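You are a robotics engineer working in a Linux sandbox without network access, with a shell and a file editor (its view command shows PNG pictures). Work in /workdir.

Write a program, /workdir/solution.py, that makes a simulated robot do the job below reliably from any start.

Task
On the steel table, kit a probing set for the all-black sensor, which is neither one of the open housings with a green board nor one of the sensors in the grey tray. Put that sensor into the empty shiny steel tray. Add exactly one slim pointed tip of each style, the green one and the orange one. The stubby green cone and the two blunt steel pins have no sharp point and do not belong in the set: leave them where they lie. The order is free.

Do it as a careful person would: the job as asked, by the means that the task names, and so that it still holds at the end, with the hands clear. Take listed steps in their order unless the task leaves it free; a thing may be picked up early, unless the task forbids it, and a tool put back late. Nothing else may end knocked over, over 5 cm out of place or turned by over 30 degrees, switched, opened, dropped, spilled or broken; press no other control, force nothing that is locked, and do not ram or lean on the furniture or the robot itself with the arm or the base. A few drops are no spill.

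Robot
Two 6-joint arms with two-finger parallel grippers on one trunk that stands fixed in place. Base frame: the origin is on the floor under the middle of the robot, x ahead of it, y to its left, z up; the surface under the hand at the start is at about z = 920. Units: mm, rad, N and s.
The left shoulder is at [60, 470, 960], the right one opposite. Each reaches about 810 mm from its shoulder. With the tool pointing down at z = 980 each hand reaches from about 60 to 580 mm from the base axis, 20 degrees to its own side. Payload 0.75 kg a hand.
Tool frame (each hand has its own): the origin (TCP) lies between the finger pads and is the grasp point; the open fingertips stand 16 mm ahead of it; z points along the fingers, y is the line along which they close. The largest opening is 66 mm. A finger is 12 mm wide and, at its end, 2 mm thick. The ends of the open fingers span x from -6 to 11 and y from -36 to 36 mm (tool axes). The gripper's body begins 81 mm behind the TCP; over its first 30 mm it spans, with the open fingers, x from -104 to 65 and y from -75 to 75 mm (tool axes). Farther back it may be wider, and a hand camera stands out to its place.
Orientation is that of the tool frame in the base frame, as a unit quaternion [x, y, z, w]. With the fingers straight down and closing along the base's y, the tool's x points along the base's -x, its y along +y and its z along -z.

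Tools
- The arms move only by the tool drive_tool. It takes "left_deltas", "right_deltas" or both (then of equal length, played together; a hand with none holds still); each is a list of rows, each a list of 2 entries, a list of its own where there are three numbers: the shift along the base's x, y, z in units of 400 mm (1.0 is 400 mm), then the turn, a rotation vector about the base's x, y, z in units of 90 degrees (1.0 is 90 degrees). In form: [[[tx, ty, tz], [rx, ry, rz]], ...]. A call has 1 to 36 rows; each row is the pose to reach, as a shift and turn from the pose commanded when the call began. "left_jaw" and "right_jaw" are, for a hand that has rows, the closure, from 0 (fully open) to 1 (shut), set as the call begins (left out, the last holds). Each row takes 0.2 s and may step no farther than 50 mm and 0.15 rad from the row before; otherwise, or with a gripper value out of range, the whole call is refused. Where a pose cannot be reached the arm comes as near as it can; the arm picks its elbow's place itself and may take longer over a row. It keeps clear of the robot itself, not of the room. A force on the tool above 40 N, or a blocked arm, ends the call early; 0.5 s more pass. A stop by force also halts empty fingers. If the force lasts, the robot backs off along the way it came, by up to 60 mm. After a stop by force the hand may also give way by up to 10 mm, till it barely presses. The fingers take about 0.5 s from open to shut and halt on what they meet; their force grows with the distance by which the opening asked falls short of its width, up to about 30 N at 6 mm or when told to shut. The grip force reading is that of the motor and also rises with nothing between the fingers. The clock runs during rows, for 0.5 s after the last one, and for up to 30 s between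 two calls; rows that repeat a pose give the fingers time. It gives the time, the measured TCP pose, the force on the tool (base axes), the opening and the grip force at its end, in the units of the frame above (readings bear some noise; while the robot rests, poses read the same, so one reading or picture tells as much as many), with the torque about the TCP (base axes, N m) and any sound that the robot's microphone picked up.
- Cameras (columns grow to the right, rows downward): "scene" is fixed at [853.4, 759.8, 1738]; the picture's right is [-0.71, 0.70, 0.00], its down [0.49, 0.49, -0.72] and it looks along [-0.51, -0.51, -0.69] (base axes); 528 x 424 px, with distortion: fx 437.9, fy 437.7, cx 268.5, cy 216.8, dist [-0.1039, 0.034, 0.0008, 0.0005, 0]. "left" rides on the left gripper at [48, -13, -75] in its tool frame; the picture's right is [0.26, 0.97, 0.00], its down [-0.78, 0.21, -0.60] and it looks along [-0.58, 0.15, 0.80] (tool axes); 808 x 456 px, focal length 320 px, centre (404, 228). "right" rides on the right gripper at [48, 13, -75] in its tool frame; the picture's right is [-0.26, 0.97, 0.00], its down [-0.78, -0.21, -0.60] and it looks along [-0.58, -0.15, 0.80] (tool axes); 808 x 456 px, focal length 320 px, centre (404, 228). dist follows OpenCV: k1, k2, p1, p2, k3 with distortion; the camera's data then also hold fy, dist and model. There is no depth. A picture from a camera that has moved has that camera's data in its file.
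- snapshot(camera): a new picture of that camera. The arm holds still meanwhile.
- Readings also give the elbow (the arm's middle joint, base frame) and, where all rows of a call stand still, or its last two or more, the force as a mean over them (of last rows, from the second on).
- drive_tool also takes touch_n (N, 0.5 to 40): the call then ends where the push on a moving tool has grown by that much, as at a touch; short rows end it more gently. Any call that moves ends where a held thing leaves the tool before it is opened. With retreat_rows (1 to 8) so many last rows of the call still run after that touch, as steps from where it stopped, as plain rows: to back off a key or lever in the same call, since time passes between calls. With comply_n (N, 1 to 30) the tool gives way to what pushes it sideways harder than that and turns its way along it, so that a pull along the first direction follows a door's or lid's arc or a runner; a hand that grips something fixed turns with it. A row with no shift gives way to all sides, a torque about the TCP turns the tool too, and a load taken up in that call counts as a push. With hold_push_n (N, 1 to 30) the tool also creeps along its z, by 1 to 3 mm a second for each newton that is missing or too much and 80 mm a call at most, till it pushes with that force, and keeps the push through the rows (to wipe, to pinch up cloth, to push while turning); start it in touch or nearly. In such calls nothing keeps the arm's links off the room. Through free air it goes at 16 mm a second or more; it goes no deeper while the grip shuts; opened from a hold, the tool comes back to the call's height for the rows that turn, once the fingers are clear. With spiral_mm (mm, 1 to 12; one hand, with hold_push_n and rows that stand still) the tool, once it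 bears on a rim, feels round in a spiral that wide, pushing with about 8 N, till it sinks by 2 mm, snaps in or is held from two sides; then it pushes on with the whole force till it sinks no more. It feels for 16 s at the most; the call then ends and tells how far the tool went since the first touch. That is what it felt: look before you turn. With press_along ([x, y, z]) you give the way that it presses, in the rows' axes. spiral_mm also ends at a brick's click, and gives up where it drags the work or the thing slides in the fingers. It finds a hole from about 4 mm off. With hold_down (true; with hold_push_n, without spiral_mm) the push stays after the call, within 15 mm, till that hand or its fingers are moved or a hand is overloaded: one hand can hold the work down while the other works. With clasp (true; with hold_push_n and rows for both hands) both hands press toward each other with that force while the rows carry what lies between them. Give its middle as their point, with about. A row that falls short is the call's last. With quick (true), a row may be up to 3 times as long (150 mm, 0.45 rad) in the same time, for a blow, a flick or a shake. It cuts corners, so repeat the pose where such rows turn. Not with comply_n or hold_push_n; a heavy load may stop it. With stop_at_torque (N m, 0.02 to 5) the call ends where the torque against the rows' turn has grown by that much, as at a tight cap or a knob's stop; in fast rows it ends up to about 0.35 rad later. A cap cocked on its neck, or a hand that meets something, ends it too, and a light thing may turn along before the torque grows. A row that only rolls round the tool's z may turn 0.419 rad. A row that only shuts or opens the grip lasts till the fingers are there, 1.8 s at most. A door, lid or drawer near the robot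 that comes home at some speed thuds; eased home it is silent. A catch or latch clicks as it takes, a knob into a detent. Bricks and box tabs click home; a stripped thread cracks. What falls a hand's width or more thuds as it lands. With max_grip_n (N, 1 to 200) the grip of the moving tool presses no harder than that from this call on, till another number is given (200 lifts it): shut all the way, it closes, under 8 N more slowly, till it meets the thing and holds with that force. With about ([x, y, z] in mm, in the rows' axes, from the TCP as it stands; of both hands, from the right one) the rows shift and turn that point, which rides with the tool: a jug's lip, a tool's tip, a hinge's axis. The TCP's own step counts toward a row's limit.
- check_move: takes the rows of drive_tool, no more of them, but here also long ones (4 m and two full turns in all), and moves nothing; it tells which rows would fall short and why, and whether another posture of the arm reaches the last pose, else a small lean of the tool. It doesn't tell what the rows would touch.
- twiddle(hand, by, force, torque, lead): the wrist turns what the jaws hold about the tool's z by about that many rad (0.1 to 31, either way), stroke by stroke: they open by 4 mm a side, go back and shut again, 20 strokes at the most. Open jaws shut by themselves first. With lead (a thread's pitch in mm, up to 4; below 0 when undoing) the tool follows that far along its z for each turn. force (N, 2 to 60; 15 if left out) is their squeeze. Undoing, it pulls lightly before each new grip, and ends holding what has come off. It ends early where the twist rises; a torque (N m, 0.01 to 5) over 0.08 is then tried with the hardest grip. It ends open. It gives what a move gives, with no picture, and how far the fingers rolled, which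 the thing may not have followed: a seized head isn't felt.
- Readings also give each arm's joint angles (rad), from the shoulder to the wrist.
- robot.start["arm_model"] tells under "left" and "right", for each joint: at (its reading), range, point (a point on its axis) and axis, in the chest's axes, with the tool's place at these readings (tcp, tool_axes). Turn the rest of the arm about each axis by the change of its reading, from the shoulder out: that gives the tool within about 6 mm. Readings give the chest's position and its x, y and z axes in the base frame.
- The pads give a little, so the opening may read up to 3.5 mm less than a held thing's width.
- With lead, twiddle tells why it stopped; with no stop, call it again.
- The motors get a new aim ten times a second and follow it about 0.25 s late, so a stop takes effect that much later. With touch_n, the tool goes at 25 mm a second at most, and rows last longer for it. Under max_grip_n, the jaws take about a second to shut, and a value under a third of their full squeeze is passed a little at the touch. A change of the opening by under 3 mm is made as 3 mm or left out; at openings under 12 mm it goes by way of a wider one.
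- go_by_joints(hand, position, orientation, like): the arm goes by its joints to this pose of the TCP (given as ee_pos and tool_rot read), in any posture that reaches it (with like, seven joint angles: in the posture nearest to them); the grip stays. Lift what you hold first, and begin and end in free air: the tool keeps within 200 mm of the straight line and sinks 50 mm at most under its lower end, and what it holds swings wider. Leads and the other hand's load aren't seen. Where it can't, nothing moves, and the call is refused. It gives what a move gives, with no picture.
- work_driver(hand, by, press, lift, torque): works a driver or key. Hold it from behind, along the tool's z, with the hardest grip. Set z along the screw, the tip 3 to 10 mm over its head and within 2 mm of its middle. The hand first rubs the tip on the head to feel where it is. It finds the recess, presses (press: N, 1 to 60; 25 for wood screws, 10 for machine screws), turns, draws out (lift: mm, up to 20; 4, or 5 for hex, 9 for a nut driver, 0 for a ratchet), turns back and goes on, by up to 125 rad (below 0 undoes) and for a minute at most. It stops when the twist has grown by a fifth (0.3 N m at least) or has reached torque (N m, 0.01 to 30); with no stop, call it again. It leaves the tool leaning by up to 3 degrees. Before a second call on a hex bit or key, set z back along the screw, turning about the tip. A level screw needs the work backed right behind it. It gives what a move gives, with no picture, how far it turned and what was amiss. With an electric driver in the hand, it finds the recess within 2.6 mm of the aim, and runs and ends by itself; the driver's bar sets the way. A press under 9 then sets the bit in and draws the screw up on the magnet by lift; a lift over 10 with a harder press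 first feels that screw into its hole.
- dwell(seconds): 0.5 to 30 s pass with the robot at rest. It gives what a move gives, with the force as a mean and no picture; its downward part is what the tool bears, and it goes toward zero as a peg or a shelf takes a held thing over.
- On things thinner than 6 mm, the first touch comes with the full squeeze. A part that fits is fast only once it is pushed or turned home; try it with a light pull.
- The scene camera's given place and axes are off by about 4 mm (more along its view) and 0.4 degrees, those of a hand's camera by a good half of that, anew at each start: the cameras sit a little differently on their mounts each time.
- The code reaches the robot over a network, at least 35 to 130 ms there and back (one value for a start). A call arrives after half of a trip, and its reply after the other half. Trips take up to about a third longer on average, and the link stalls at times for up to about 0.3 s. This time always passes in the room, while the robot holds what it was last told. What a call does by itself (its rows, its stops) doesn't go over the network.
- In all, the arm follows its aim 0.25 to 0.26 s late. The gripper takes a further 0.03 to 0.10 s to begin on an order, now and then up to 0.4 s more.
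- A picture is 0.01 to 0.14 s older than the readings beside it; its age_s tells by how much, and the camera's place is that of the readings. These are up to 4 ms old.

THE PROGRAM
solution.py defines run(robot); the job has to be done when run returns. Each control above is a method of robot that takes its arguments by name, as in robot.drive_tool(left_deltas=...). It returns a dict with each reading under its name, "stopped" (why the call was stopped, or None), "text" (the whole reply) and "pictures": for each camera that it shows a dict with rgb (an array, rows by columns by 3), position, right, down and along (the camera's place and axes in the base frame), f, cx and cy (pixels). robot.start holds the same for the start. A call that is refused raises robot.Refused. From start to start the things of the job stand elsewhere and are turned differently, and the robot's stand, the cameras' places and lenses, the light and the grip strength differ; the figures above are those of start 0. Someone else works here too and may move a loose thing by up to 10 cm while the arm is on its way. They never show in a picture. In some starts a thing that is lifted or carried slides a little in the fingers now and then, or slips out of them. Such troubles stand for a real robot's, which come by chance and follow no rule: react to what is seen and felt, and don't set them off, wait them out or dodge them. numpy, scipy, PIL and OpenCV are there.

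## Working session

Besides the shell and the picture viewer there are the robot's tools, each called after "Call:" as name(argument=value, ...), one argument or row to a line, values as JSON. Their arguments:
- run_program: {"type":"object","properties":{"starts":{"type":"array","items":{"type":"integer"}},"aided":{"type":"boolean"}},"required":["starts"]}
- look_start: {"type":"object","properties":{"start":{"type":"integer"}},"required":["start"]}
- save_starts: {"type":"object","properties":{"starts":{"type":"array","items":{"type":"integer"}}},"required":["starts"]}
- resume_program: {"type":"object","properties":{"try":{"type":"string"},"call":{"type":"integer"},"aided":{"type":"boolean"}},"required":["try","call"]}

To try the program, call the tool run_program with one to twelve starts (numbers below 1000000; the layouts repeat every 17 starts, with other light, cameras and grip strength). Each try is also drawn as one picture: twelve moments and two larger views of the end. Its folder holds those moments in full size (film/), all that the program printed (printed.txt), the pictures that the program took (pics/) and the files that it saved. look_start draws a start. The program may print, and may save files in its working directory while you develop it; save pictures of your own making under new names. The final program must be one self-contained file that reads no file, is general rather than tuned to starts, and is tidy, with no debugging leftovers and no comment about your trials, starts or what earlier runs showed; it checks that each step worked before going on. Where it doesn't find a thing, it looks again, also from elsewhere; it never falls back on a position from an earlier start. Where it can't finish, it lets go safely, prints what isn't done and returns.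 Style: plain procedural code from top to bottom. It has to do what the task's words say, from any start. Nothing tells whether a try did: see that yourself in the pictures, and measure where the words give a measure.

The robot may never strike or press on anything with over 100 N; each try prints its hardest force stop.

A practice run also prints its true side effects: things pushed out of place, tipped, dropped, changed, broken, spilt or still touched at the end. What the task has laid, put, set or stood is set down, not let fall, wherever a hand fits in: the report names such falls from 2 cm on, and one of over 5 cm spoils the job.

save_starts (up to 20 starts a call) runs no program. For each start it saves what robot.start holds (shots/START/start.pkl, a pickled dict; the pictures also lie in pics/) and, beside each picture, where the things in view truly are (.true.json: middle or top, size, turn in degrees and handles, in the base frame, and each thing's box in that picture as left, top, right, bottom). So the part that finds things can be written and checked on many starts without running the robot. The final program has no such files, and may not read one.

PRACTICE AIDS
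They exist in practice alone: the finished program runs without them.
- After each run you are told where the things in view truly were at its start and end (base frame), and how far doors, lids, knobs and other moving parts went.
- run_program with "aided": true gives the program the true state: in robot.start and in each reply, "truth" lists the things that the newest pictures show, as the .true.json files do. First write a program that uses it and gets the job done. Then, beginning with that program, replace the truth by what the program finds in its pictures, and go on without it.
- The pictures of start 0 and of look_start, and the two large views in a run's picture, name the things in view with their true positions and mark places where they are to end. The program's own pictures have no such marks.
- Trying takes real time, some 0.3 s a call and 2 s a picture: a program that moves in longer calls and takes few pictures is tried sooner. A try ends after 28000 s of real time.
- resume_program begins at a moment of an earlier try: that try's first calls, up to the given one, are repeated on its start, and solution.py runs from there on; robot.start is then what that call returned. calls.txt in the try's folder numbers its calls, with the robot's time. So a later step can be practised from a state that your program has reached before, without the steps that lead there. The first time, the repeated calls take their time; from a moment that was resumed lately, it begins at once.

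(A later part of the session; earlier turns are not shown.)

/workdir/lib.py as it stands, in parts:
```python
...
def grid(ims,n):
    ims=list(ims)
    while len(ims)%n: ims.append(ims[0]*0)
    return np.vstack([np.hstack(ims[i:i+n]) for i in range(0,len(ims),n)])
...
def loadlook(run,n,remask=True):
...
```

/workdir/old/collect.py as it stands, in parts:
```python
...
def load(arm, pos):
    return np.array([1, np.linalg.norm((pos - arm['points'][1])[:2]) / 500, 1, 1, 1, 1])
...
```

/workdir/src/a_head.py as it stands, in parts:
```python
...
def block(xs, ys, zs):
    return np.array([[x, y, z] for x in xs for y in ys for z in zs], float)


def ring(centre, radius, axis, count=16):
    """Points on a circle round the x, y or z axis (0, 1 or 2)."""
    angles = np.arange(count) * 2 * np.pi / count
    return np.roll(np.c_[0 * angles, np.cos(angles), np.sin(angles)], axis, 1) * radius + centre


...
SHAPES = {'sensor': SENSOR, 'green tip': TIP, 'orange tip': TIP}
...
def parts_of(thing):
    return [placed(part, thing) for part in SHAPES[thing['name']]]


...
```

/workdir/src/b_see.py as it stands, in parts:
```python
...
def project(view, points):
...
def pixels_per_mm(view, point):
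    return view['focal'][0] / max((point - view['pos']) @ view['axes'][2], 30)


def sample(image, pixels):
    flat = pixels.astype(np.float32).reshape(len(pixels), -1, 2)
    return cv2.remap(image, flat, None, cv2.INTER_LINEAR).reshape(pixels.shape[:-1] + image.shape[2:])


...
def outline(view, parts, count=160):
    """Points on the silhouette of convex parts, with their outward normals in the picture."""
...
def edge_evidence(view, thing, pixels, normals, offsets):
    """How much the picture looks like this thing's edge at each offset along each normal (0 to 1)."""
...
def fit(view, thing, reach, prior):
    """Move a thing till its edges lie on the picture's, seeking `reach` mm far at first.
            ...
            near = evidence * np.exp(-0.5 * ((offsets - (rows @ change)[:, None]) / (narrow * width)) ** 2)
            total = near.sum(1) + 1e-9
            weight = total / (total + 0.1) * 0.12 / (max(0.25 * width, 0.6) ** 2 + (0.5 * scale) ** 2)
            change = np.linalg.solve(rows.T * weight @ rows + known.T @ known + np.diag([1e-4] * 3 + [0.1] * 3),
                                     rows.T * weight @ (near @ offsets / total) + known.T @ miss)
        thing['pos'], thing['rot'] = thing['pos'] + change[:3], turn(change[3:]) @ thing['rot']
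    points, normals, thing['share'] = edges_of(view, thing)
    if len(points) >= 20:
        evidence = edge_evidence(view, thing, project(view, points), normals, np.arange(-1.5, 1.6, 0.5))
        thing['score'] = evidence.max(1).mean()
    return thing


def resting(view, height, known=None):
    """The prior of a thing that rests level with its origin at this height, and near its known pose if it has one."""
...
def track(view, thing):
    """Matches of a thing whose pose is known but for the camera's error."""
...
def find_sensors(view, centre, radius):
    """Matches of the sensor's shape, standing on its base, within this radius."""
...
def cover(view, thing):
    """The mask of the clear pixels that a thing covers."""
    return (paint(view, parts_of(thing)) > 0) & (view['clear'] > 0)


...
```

View /workdir/z.png

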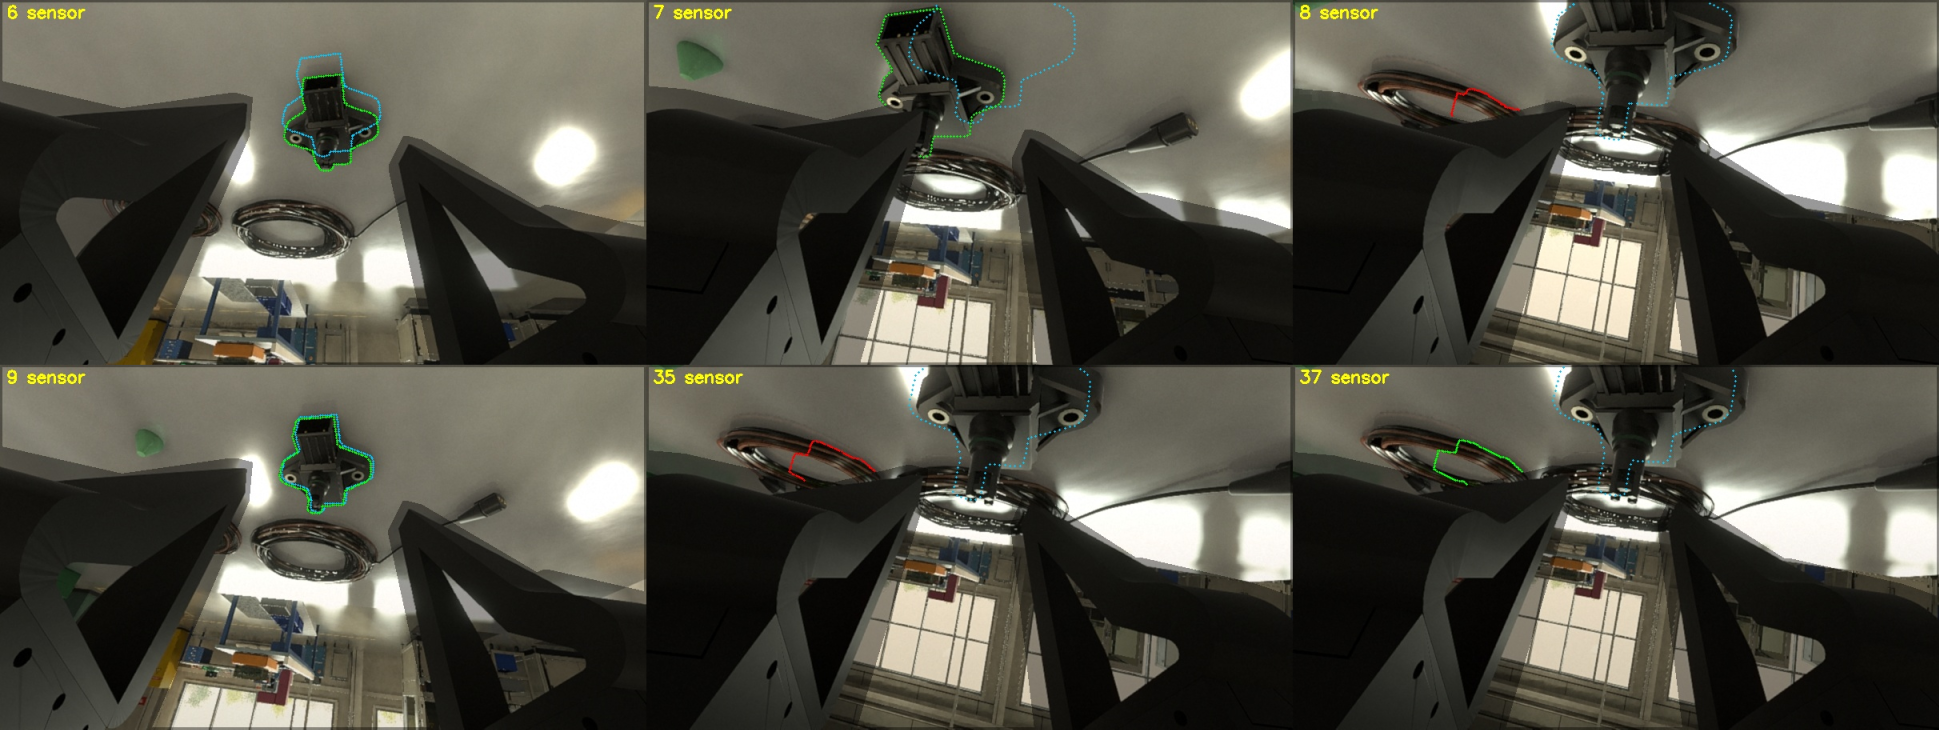

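```bash
cd /workdir && python - <<'EOF'
p='/workdir/src/b_see.py';t=open(p).read()
t=t.replace("evidence = edge_evidence(view, thing, project(view, points), normals, np.arange(-1.5, 1.6, 0.5))","evidence = edge_evidence(view, thing, project(view, points), normals, np.linspace(-1, 1, 9) * max(1.5, scale))")
open(p,'w').write(t)
EOF
cat > t16.py <<'EOF'
from lib import *
def feats(v,m):
    shape=cover(v,m)
    if shape.sum()<10: return ''
    k=int(max(7,8*pixels_per_mm(v,m['pos'])))*2+1
    around=(cv2.dilate(np.uint8(shape),np.ones((k,k)))>shape)&(v['clear']>0)
    ref=np.percentile(v['dark'][around],30)
    return '/'.join(f"{np.percentile(v['dark'][shape],q)-ref:.2f}" for q in (10,25,70))+f"/g{(v['green'][shape]>.12).mean():.2f}"
def top(M):
    out=[]
    for m in sorted(M,key=lambda m:-m['score']):
        if all(np.linalg.norm(m['pos']-o['pos'])>12 for o in out): out.append(m)
    return out
for run in sys.argv[1:]:
  for f in sorted(glob.glob(f'runs/{run}/look*.pkl')):
    n=int(f[-6:-4]);d=pickle.load(open(f,'rb'));k=d['known'] or d['found']
    if k is None or k['name']!='sensor': continue
    v,d=loadlook(run,n,False)
    M=top(track(v,k)+find_sensors(v,k['pos'],130 if d['tool'] else 520))
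    print(run[4:],n,' | '.join(f"{np.linalg.norm(m['pos']-k['pos']):3.0f} {m['score']:.2f}/{m['share']:.2f} {feats(v,m)}" for m in M[:3]))
EOF
(python t16.py 009_start0 009_start1 009_start2 > a.out & python t16.py 009_start3 009_start4 009_start11 008_start0 > b.out; wait; cat a.out b.out)
```

```text
start0 2   0 0.74/1.00 0.67/0.99/1.55/g0.00 | 225 0.55/0.15 0.05/0.13/0.76/g0.00 | 436 0.51/0.51 0.13/0.28/0.84/g0.00
start0 6  19 0.69/1.00 0.51/0.70/1.11/g0.00 |  32 0.44/1.00 0.31/0.64/1.08/g0.00
start0 7  60 0.62/0.83 0.13/0.39/1.02/g0.00 |  65 0.52/0.85 0.20/0.42/1.01/g0.00 | 165 0.46/0.32 0.04/0.33/1.01/g0.00
start0 8  17 0.51/0.44 0.24/0.57/1.16/g0.01 |   3 0.49/0.55 0.13/0.50/1.16/g0.01 | 294 0.49/0.36 -0.10/-0.06/0.69/g0.00
start0 9   3 0.68/1.00 0.33/0.51/0.98/g0.00 |  20 0.45/1.00 0.26/0.49/0.98/g0.00 | 137 0.33/1.00 -0.21/-0.06/0.67/g0.00
start0 10 264 0.53/0.55 -0.16/-0.13/0.68/g0.00 |  18 0.52/0.43 0.22/0.57/1.14/g0.01 |   7 0.52/0.50 0.14/0.53/1.10/g0.01
start0 11  61 0.45/1.00 0.00/0.12/0.76/g0.00 |  73 0.41/1.00 0.00/0.13/0.75/g0.00 | 193 0.40/0.54 0.09/0.33/0.72/g0.00
start0 12 223 0.51/0.29 0.44/0.65/0.72/g0.00 | 169 0.51/0.28 0.43/0.64/0.70/g0.00 |  69 0.50/0.75 0.34/0.63/1.09/g0.00
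start0 13 145 0.44/1.00 0.12/0.38/0.95/g0.00 | 283 0.44/1.00 0.12/0.47/0.97/g0.00 | 157 0.43/1.00 0.12/0.40/0.95/g0.00
start0 14   0 0.77/1.00 0.77/1.06/1.51/g0.00 | 544 0.64/0.17 0.80/0.83/0.86/g0.00 | 376 0.50/0.52 0.13/0.27/0.84/g0.00
start0 15  18 0.68/1.00 0.31/0.49/0.95/g0.00 | 141 0.25/1.00 -0.10/0.10/0.67/g0.00 | 161 0.25/1.00 -0.14/0.08/0.64/g0.00
start0 16 268 0.55/0.56 -0.14/-0.10/0.72/g0.00 |  19 0.54/0.42 0.21/0.58/1.13/g0.01 |  11 0.52/0.47 0.17/0.56/1.07/g0.01
start0 30 188 0.46/0.59 0.27/0.38/0.73/g0.00 | 189 0.44/0.53 0.10/0.33/0.72/g0.00 |  69 0.42/1.00 -0.01/0.12/0.76/g0.00
start0 31 371 0.50/1.00 -0.10/0.28/0.86/g0.00 | 108 0.48/0.70 0.07/0.43/0.95/g0.00 | 100 0.48/1.00 0.24/0.48/1.09/g0.00
start0 32 323 0.44/1.00 0.10/0.43/0.92/g0.00 |  81 0.44/1.00 -0.04/0.07/0.68/g0.00 |  96 0.42/1.00 0.09/0.30/0.86/g0.00
start0 33   0 0.77/1.00 0.77/1.06/1.51/g0.00 | 545 0.61/0.17 0.81/0.83/0.86/g0.00 | 376 0.51/0.51 0.12/0.26/0.83/g0.00
start0 34  18 0.67/1.00 0.32/0.52/0.99/g0.00 |  54 0.49/1.00 0.35/0.52/0.95/g0.00 |  26 0.44/1.00 0.25/0.50/0.99/g0.00
start0 35 264 0.53/0.46 -0.13/-0.09/0.73/g0.00 |  11 0.52/0.51 0.20/0.58/1.11/g0.01 |  17 0.49/0.44 0.22/0.57/1.15/g0.01
start0 36   1 0.67/1.00 0.34/0.51/1.00/g0.00 | 151 0.34/0.91 0.02/0.12/0.70/g0.00 | 174 0.34/1.00 0.05/0.17/0.80/g0.00
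start0 37 271 0.52/0.55 -0.15/-0.10/0.70/g0.01 |  10 0.50/0.49 0.17/0.58/1.11/g0.01 |  18 0.50/0.42 0.25/0.65/1.16/g0.01
start1 2   0 0.76/1.00 0.45/0.79/1.26/g0.00 | 378 0.43/0.41 0.12/0.31/0.90/g0.00 | 376 0.43/0.50 0.22/0.60/1.02/g0.00
start1 6  12 0.74/1.00 0.27/0.59/1.09/g0.00 | 238 0.44/0.85 -0.01/0.08/0.73/g0.00 | 203 0.41/0.88 0.00/0.10/0.71/g0.00
start1 7   4 0.72/0.56 0.35/0.65/1.33/g0.01 | 347 0.46/0.72 0.43/0.61/1.34/g0.00 |  27 0.44/0.36 0.53/0.78/1.39/g0.01
start1 8   5 0.71/0.46 0.38/0.73/1.46/g0.01 | 261 0.66/0.31 0.20/0.40/0.94/g0.00 | 290 0.47/0.46 0.09/0.36/0.92/g0.00
start1 11  13 0.75/1.00 0.72/0.92/1.29/g0.00 | 124 0.36/0.27 0.45/0.76/0.79/g0.00 |  13 0.31/1.00 0.08/0.68/1.21/g0.00
start2 2   0 0.71/1.00 0.47/0.77/1.10/g0.00 | 374 0.49/0.48 0.38/0.67/1.03/g0.00 | 349 0.42/0.48 -0.01/0.28/0.96/g0.00
start2 6  11 0.68/1.00 0.40/0.65/1.09/g0.00 | 239 0.29/1.00 0.00/0.18/0.73/g0.00 | 174 0.25/0.27 -0.01/0.01/0.36/g0.00
start2 7   5 0.59/0.53 0.27/0.59/1.23/g0.00 |  16 0.51/0.44 0.44/0.79/1.34/g0.00 | 139 0.43/0.48 -0.28/0.16/1.09/g0.00
start2 8   3 0.59/0.48 0.27/0.82/1.58/g0.00 |  20 0.48/0.32 0.29/0.81/1.53/g0.01 | 134 0.38/0.70 0.03/0.20/1.23/g0.00
start2 11   9 0.77/1.00 0.60/0.95/1.41/g0.00 |  27 0.37/0.78 0.26/0.78/1.30/g0.00 | 117 0.34/1.00 0.12/0.51/0.75/g0.00
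start3 2   0 0.75/1.00 0.43/0.70/1.30/g0.00 | 324 0.54/0.39 0.17/0.31/1.06/g0.00 | 286 0.42/0.44 0.29/0.47/1.05/g0.00
start3 6  24 0.71/1.00 0.64/0.83/1.35/g0.00 |  32 0.46/1.00 0.27/0.72/1.31/g0.00 |  18 0.37/1.00 0.26/0.65/1.27/g0.00
start3 7   6 0.60/0.61 0.38/0.67/1.41/g0.01 |  18 0.56/0.49 0.39/0.73/1.44/g0.01 | 233 0.50/0.24 -0.30/-0.14/1.41/g0.00
start3 8   1 0.62/0.57 0.32/0.77/1.55/g0.01 |  13 0.52/0.46 0.37/0.75/1.53/g0.01 |  41 0.47/0.22 0.47/0.71/1.47/g0.01
start3 11   3 0.77/1.00 0.58/1.02/1.56/g0.00 |  17 0.45/1.00 0.63/1.06/1.67/g0.00 | 136 0.38/0.52 -0.02/0.01/1.07/g0.00
start4 2   0 0.76/1.00 0.46/0.76/1.06/g0.00 | 276 0.54/0.32 0.17/0.34/1.04/g0.00 | 362 0.48/0.39 0.31/0.55/1.11/g0.00
start4 6  13 0.68/1.00 0.42/0.65/1.13/g0.00 | 154 0.28/0.32 -0.21/0.10/0.45/g0.29
start4 7   7 0.72/0.57 0.15/0.46/1.41/g0.01 |  13 0.50/0.45 0.57/0.98/1.46/g0.01 | 100 0.32/0.96 -0.10/-0.03/1.18/g0.02
start4 8   1 0.64/0.53 0.23/0.62/1.41/g0.00 |  24 0.50/0.33 0.33/0.81/1.47/g0.00 | 152 0.37/0.23 0.62/0.67/0.81/g0.00
start4 11  14 0.76/1.00 0.83/0.97/1.31/g0.01 | 117 0.31/0.42 0.39/0.70/0.90/g0.00 | 141 0.28/0.43 0.26/0.37/0.47/g0.00
start11 2   0 0.69/1.00 0.37/0.59/1.16/g0.00 | 358 0.48/0.61 0.48/0.65/0.67/g0.00 | 380 0.44/1.00 0.14/0.26/0.72/g0.00
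start11 6   2 0.74/1.00 0.54/0.73/1.26/g0.00 | 250 0.24/0.67 0.07/0.14/0.69/g0.00 | 212 0.24/0.46 0.22/0.30/0.86/g0.00
start11 7  60 0.40/0.37 0.25/0.45/1.12/g0.01 |  57 0.37/0.33 0.27/0.58/1.16/g0.01 | 183 0.35/0.85 -0.38/-0.10/0.81/g0.00
start11 8  56 0.72/0.86 0.46/0.75/1.20/g0.00 |  46 0.38/0.94 0.30/0.62/1.20/g0.00 | 239 0.24/0.48 0.01/0.04/0.65/g0.00
start11 9   3 0.69/0.53 0.30/0.64/1.27/g0.01 | 224 0.46/0.48 -0.47/0.09/0.78/g0.00 | 224 0.39/0.74 -0.33/0.11/0.78/g0.00
start11 10   1 0.65/0.50 0.22/0.75/1.31/g0.00 | 167 0.42/0.61 -0.04/0.41/1.04/g0.00 | 208 0.39/0.65 -0.15/0.32/0.94/g0.00
start11 13   9 0.76/1.00 0.79/0.95/1.23/g0.00 |  13 0.32/1.00 0.15/0.78/1.12/g0.00 | 123 0.29/0.36 0.29/0.46/0.63/g0.00
start0 2   0 0.74/1.00 0.67/0.99/1.55/g0.00 | 225 0.53/0.16 0.05/0.13/0.76/g0.00 | 436 0.51/0.51 0.13/0.28/0.84/g0.00
start0 6  19 0.69/1.00 0.41/0.62/1.06/g0.00 |  31 0.47/1.00 0.31/0.58/1.05/g0.00 | 221 0.14/0.63 -0.02/0.02/0.22/g0.00
start0 7   4 0.55/0.56 0.41/0.69/1.12/g0.01 |  17 0.45/0.44 0.40/0.72/1.18/g0.01 | 232 0.40/0.64 -0.20/0.29/0.92/g0.00
start0 8   4 0.50/0.55 0.39/0.68/1.25/g0.01 | 180 0.50/0.37 -0.58/-0.19/0.71/g0.00 |  21 0.44/0.36 0.22/0.69/1.26/g0.01
start0 12  14 0.67/0.44 0.19/0.56/1.10/g0.00 |  27 0.55/0.43 0.03/0.37/1.06/g0.00 | 153 0.31/0.76 0.30/0.39/0.77/g0.00
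start0 23   3 0.47/0.21 -0.65/-0.53/0.42/g0.00 |  72 0.35/0.22 0.08/0.13/0.61/g0.00 | 170 0.27/0.47 0.26/0.52/0.77/g0.00
start0 24   7 0.57/0.69 -0.04/0.30/0.84/g0.01 |  42 0.43/0.33 0.16/0.45/0.91/g0.00 |  45 0.43/0.42 0.17/0.25/1.02/g0.00
start0 35   3 0.46/0.22 -0.65/-0.46/0.49/g0.00 | 190 0.29/0.32 0.29/0.38/0.87/g0.00 | 164 0.26/0.82 0.11/0.66/0.82/g0.00
start0 36   7 0.56/0.61 -0.00/0.36/0.83/g0.01 |  12 0.44/0.61 0.02/0.35/0.87/g0.01 |  48 0.39/0.37 0.09/0.35/0.93/g0.00
start0 47   5 0.48/0.21 -0.66/-0.44/0.52/g0.00 |  76 0.37/0.25 0.14/0.15/0.65/g0.00 | 189 0.29/0.34 0.28/0.39/0.89/g0.00
start0 48   8 0.58/0.68 0.01/0.35/0.82/g0.01 |  13 0.45/0.63 0.04/0.36/0.87/g0.01 |  45 0.45/0.33 0.15/0.47/0.91/g0.00
start0 70   4 0.48/0.21 -0.67/-0.48/0.49/g0.00 | 130 0.27/0.78 0.29/0.35/0.50/g0.00 |  75 0.27/0.33 0.15/0.20/0.51/g0.00
start0 71   7 0.56/0.60 0.01/0.37/0.82/g0.01 |  15 0.45/0.59 0.06/0.37/0.87/g0.01 | 202 0.26/0.37 0.29/0.35/0.85/g0.00
start0 81   4 0.47/0.22 -0.65/-0.45/0.47/g0.00 | 188 0.31/0.31 0.33/0.39/0.88/g0.00 |  74 0.29/0.24 0.08/0.09/0.50/g0.00
start0 82   7 0.56/0.64 0.00/0.35/0.80/g0.01 |  13 0.45/0.61 0.03/0.36/0.85/g0.01 | 179 0.27/0.53 0.20/0.31/0.70/g0.00
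```

```bash
cd /workdir && cat > t17.py <<'EOF'
from lib import *
L=[('009_start0',7),('009_start0',9),('009_start1',6),('009_start1',7),('009_start2',6),('009_start2',7),('009_start3',7),('009_start4',6),('009_start4',7),('009_start4',11),('009_start2',11),('009_start1',11)]
ims=[]
for run,n in L:
    v,d=loadlook(run,n,False);k=d['found']
    k=fit(v,k,3,resting(v,k['pos'][2]))
    P=project(v,np.vstack(parts_of(k)));c=(P.min(0)+P.max(0))/2;r=max(np.ptp(P,axis=0))*.55
    s=480/(2*r);M=np.array([[s,0,240-s*c[0]],[0,s,240-s*c[1]]])
    im=cv2.warpAffine((np.clip(v['rgb'][...,::-1].astype(float)**.55*14,0,255)).astype(np.uint8),M,(480,480),flags=cv2.INTER_CUBIC)
    for u in project(v,outline(v,parts_of(k),220)[0])*s+M[:,2]: cv2.circle(im,tuple(np.round(u).astype(int)),1,(255,0,255),-1)
    ims.append(im)
cv2.imwrite('z.png',grid(ims,4))
EOF
python t17.py
```

```text
(no output)
```

View /workdir/z.png

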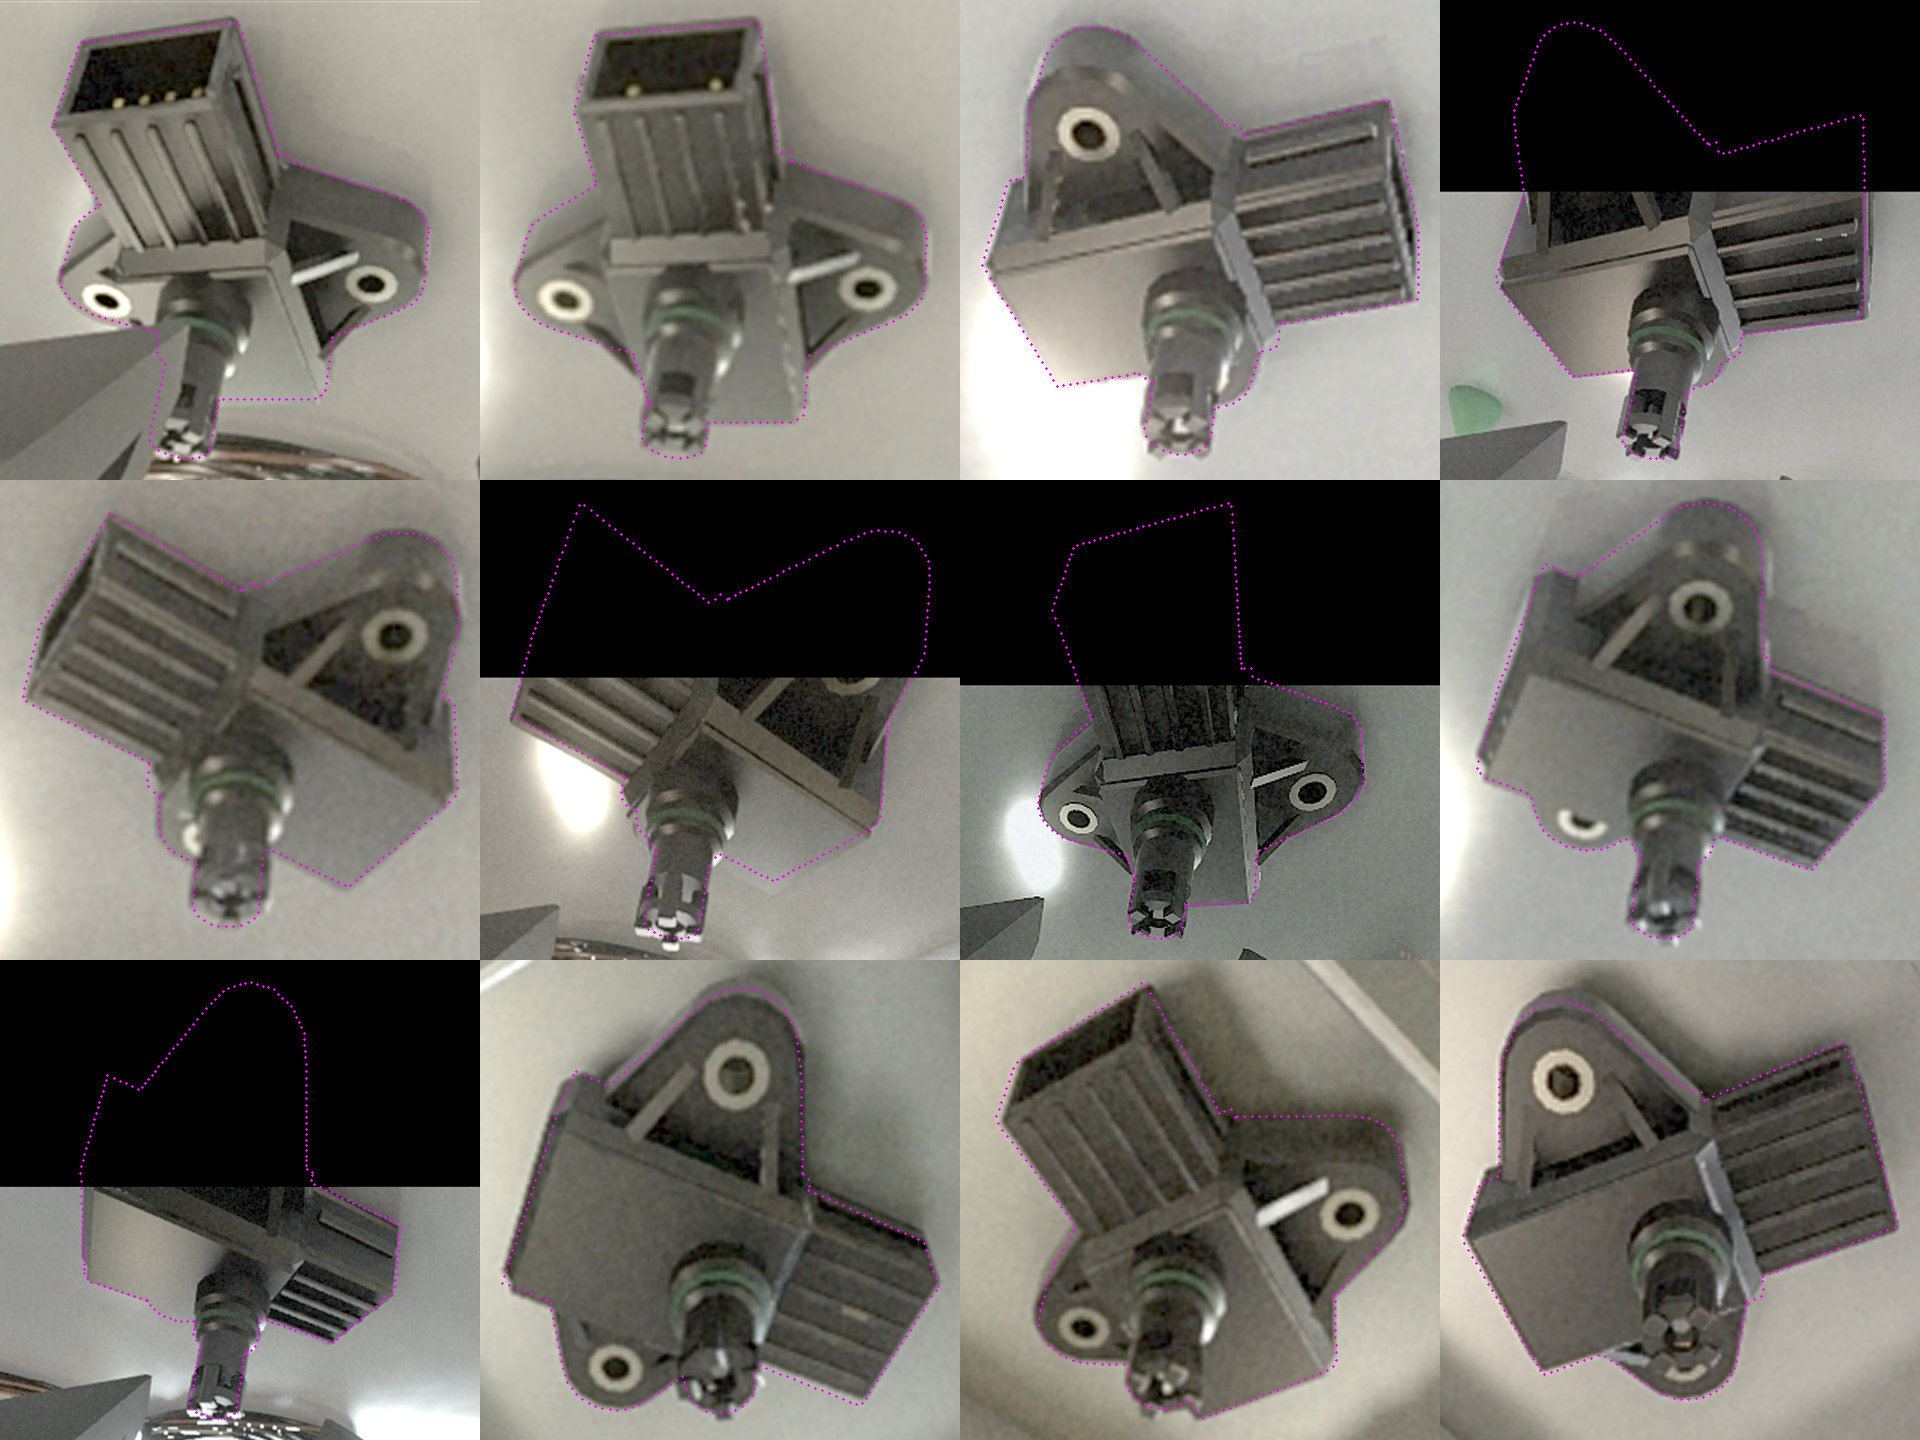

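```bash
cd /workdir && cat > t18.py <<'EOF'
from lib import *
import lib
V=[]
for f in sorted(glob.glob('runs/009*/look*.pkl')+glob.glob('runs/008_start5/look*.pkl')):
    d=pickle.load(open(f,'rb'));k=d['found']
    if k is None or k['name']!='sensor' or d['tool'] is None or k['score']<.6 or k['share']<.5: continue
    run=f.split('/')[1];n=int(f[-6:-4])
    if run=='009_start0' and n>10: continue
    v,d=loadlook(run,n,False);V.append([v,k])
print(len(V))
P=dict(bx=20.5,b0=-13,b1=47,bz=30,bt=33.5,cx=18,c0=-47,cz0=1,cz=25.5,ex=39,ey=14,er=13,ez=17,e0=-11,e1=39,r1=10,z1=49,r2=7,z2=73)
def shape(p):
    return [np.vstack([block((-p['bx'],p['bx']),(p['b0'],p['b1']),(0,p['bz'])),block((-p['bx']+2,p['bx']-2),(p['b0']+2,p['b1']-2),(p['bt'],))]),
    block((-p['cx'],p['cx']),(p['c0'],-13),(p['cz0'],p['cz'])),
    np.vstack([ring([x,p['ey'],z],p['er'],2) for x in (-p['ex'],p['ex']) for z in (0,p['ez'])]+[block((-20,20),(p['e0'],p['e1']),(0,p['ez']))]),
    np.vstack([ring([0,0,z],p['r1'],2) for z in (33,p['z1'])]),np.vstack([ring([0,0,z],p['r2'],2) for z in (49,p['z2'])])]
off=np.linspace(-2,2,9)
def val(p):
    SHAPES['sensor']=shape(p);s=0
    for v,k in V:
        pts,nor=outline(v,parts_of(k),400);px=project(v,pts);c=sample(v['clear'],px)>.99
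        e=edge_evidence(v,k,px[c],nor[c],off)**3
        s+=(e*np.exp(-.5*off**2)).sum(1).mean()
    return s/len(V)
for it in range(4):
    SHAPES['sensor']=shape(P)
    for x in V: x[1]=fit(x[0],x[1],2,resting(x[0],x[1]['pos'][2]))
    b=val(P);print(it,round(b,3),np.mean([x[1]['score'] for x in V]).round(3),P)
    for key in P:
        if key in('c0',): continue
        for d in (.5,-.5,1.5,-1.5):
            q=dict(P);q[key]+=d;s=val(q)
            if s>b+1e-3: P,b=q,s
print(P)
EOF
python t18.py
cat > t19.py <<'EOF'
import re,glob,sys,numpy as np
R=[]
for f in sorted(glob.glob(f'runs/{sys.argv[1]}*/printed.txt')):
    L=open(f).read().split('\n');prev={}
    for i,l in enumerate(L):
        m=re.match(r'\s+move (\w) (\d+) \[(.*?)\] miss \[(.*?)\] \[(.*?)\] stretch ([\d.]+)',l)
        if not m: continue
        pos=np.array(m[3].split(),float);miss=np.array(m[4].split(),float)
        d=pos-prev.get(m[1],pos);prev[m[1]]=pos
        if pos[2]<940 or 'set down' in L[i+1] : continue
        R.append((int(m[2]),float(m[6]),*d,*miss))
R=np.array(R)
def show(n,s):
    x=R[s];print(f'{n:28s}',len(x),'mean',x[:,5:].mean(0).round(1),'sd',x[:,5:].std(0).round(1),'max',np.abs(x[:,5:]).max(0)) if len(x) else 0
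h=np.hypot(R[:,2],R[:,3])
show('all',R[:,0]>0)
show('1 row down',(R[:,0]==1)&(R[:,4]<-5));show('1 row other',(R[:,0]==1)&(R[:,4]>=-5))
show('up',(R[:,0]>1)&(h<12)&(R[:,4]>5));show('down to grasp',(R[:,0]>1)&(R[:,0]<8)&(h<70)&(R[:,4]<-25));show('long',h>=70)
EOF
python t19.py 009
```

```text
24
0 1.413 0.691 {'bx': 20.5, 'b0': -13, 'b1': 47, 'bz': 30, 'bt': 33.5, 'cx': 18, 'c0': -47, 'cz0': 1, 'cz': 25.5, 'ex': 39, 'ey': 14, 'er': 13, 'ez': 17, 'e0': -11, 'e1': 39, 'r1': 10, 'z1': 49, 'r2': 7, 'z2': 73}
1 1.453 0.695 {'bx': 20.5, 'b0': -12.5, 'b1': 47, 'bz': 30, 'bt': 33.5, 'cx': 18, 'c0': -47, 'cz0': 1, 'cz': 25.5, 'ex': 39, 'ey': 13.5, 'er': 13, 'ez': 17, 'e0': -11, 'e1': 39, 'r1': 9.5, 'z1': 47.5, 'r2': 7.5, 'z2': 71.5}
2 1.452 0.694 {'bx': 20.5, 'b0': -12.5, 'b1': 47, 'bz': 30, 'bt': 33.5, 'cx': 18, 'c0': -47, 'cz0': 1, 'cz': 25.5, 'ex': 39, 'ey': 13.5, 'er': 13, 'ez': 17, 'e0': -11, 'e1': 39, 'r1': 9.5, 'z1': 47.5, 'r2': 7.5, 'z2': 71.5}
3 1.458 0.694 {'bx': 20.5, 'b0': -12.5, 'b1': 47, 'bz': 30, 'bt': 33.5, 'cx': 18, 'c0': -47, 'cz0': 1, 'cz': 25.5, 'ex': 39, 'ey': 13.5, 'er': 13, 'ez': 16.5, 'e0': -11, 'e1': 39, 'r1': 9.5, 'z1': 46.0, 'r2': 7.5, 'z2': 71.5}
{'bx': 20.5, 'b0': -12.5, 'b1': 47, 'bz': 30, 'bt': 33.5, 'cx': 18, 'c0': -47, 'cz0': 1, 'cz': 25.5, 'ex': 39, 'ey': 13.5, 'er': 13, 'ez': 16.5, 'e0': -11.5, 'e1': 39, 'r1': 9.5, 'z1': 46.0, 'r2': 7.5, 'z2': 71.5}
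all                          241 mean [-0.2 -0.1 -0.3] sd [1.8 1.5 3.2] max [ 7.9  5.5 15.2]
1 row down                   21 mean [-0.4 -0.3 -1.9] sd [1.2 1.2 3.8] max [ 4.8  4.1 15.2]
1 row other                  2 mean [-1.  -0.2 -1.7] sd [0.6 0.6 2.9] max [1.6 0.8 4.6]
up                           62 mean [-0.2 -0.   0.7] sd [1.8 1.3 3.4] max [6.5 5.1 9.9]
down to grasp                22 mean [-0.2 -0.2 -0.4] sd [1.8 1.6 2.5] max [4.9 3.8 7.7]
long                         85 mean [-0.4 -0.1  0.1] sd [1.9 1.6 3. ] max [ 7.9  4.1 10.2]
```

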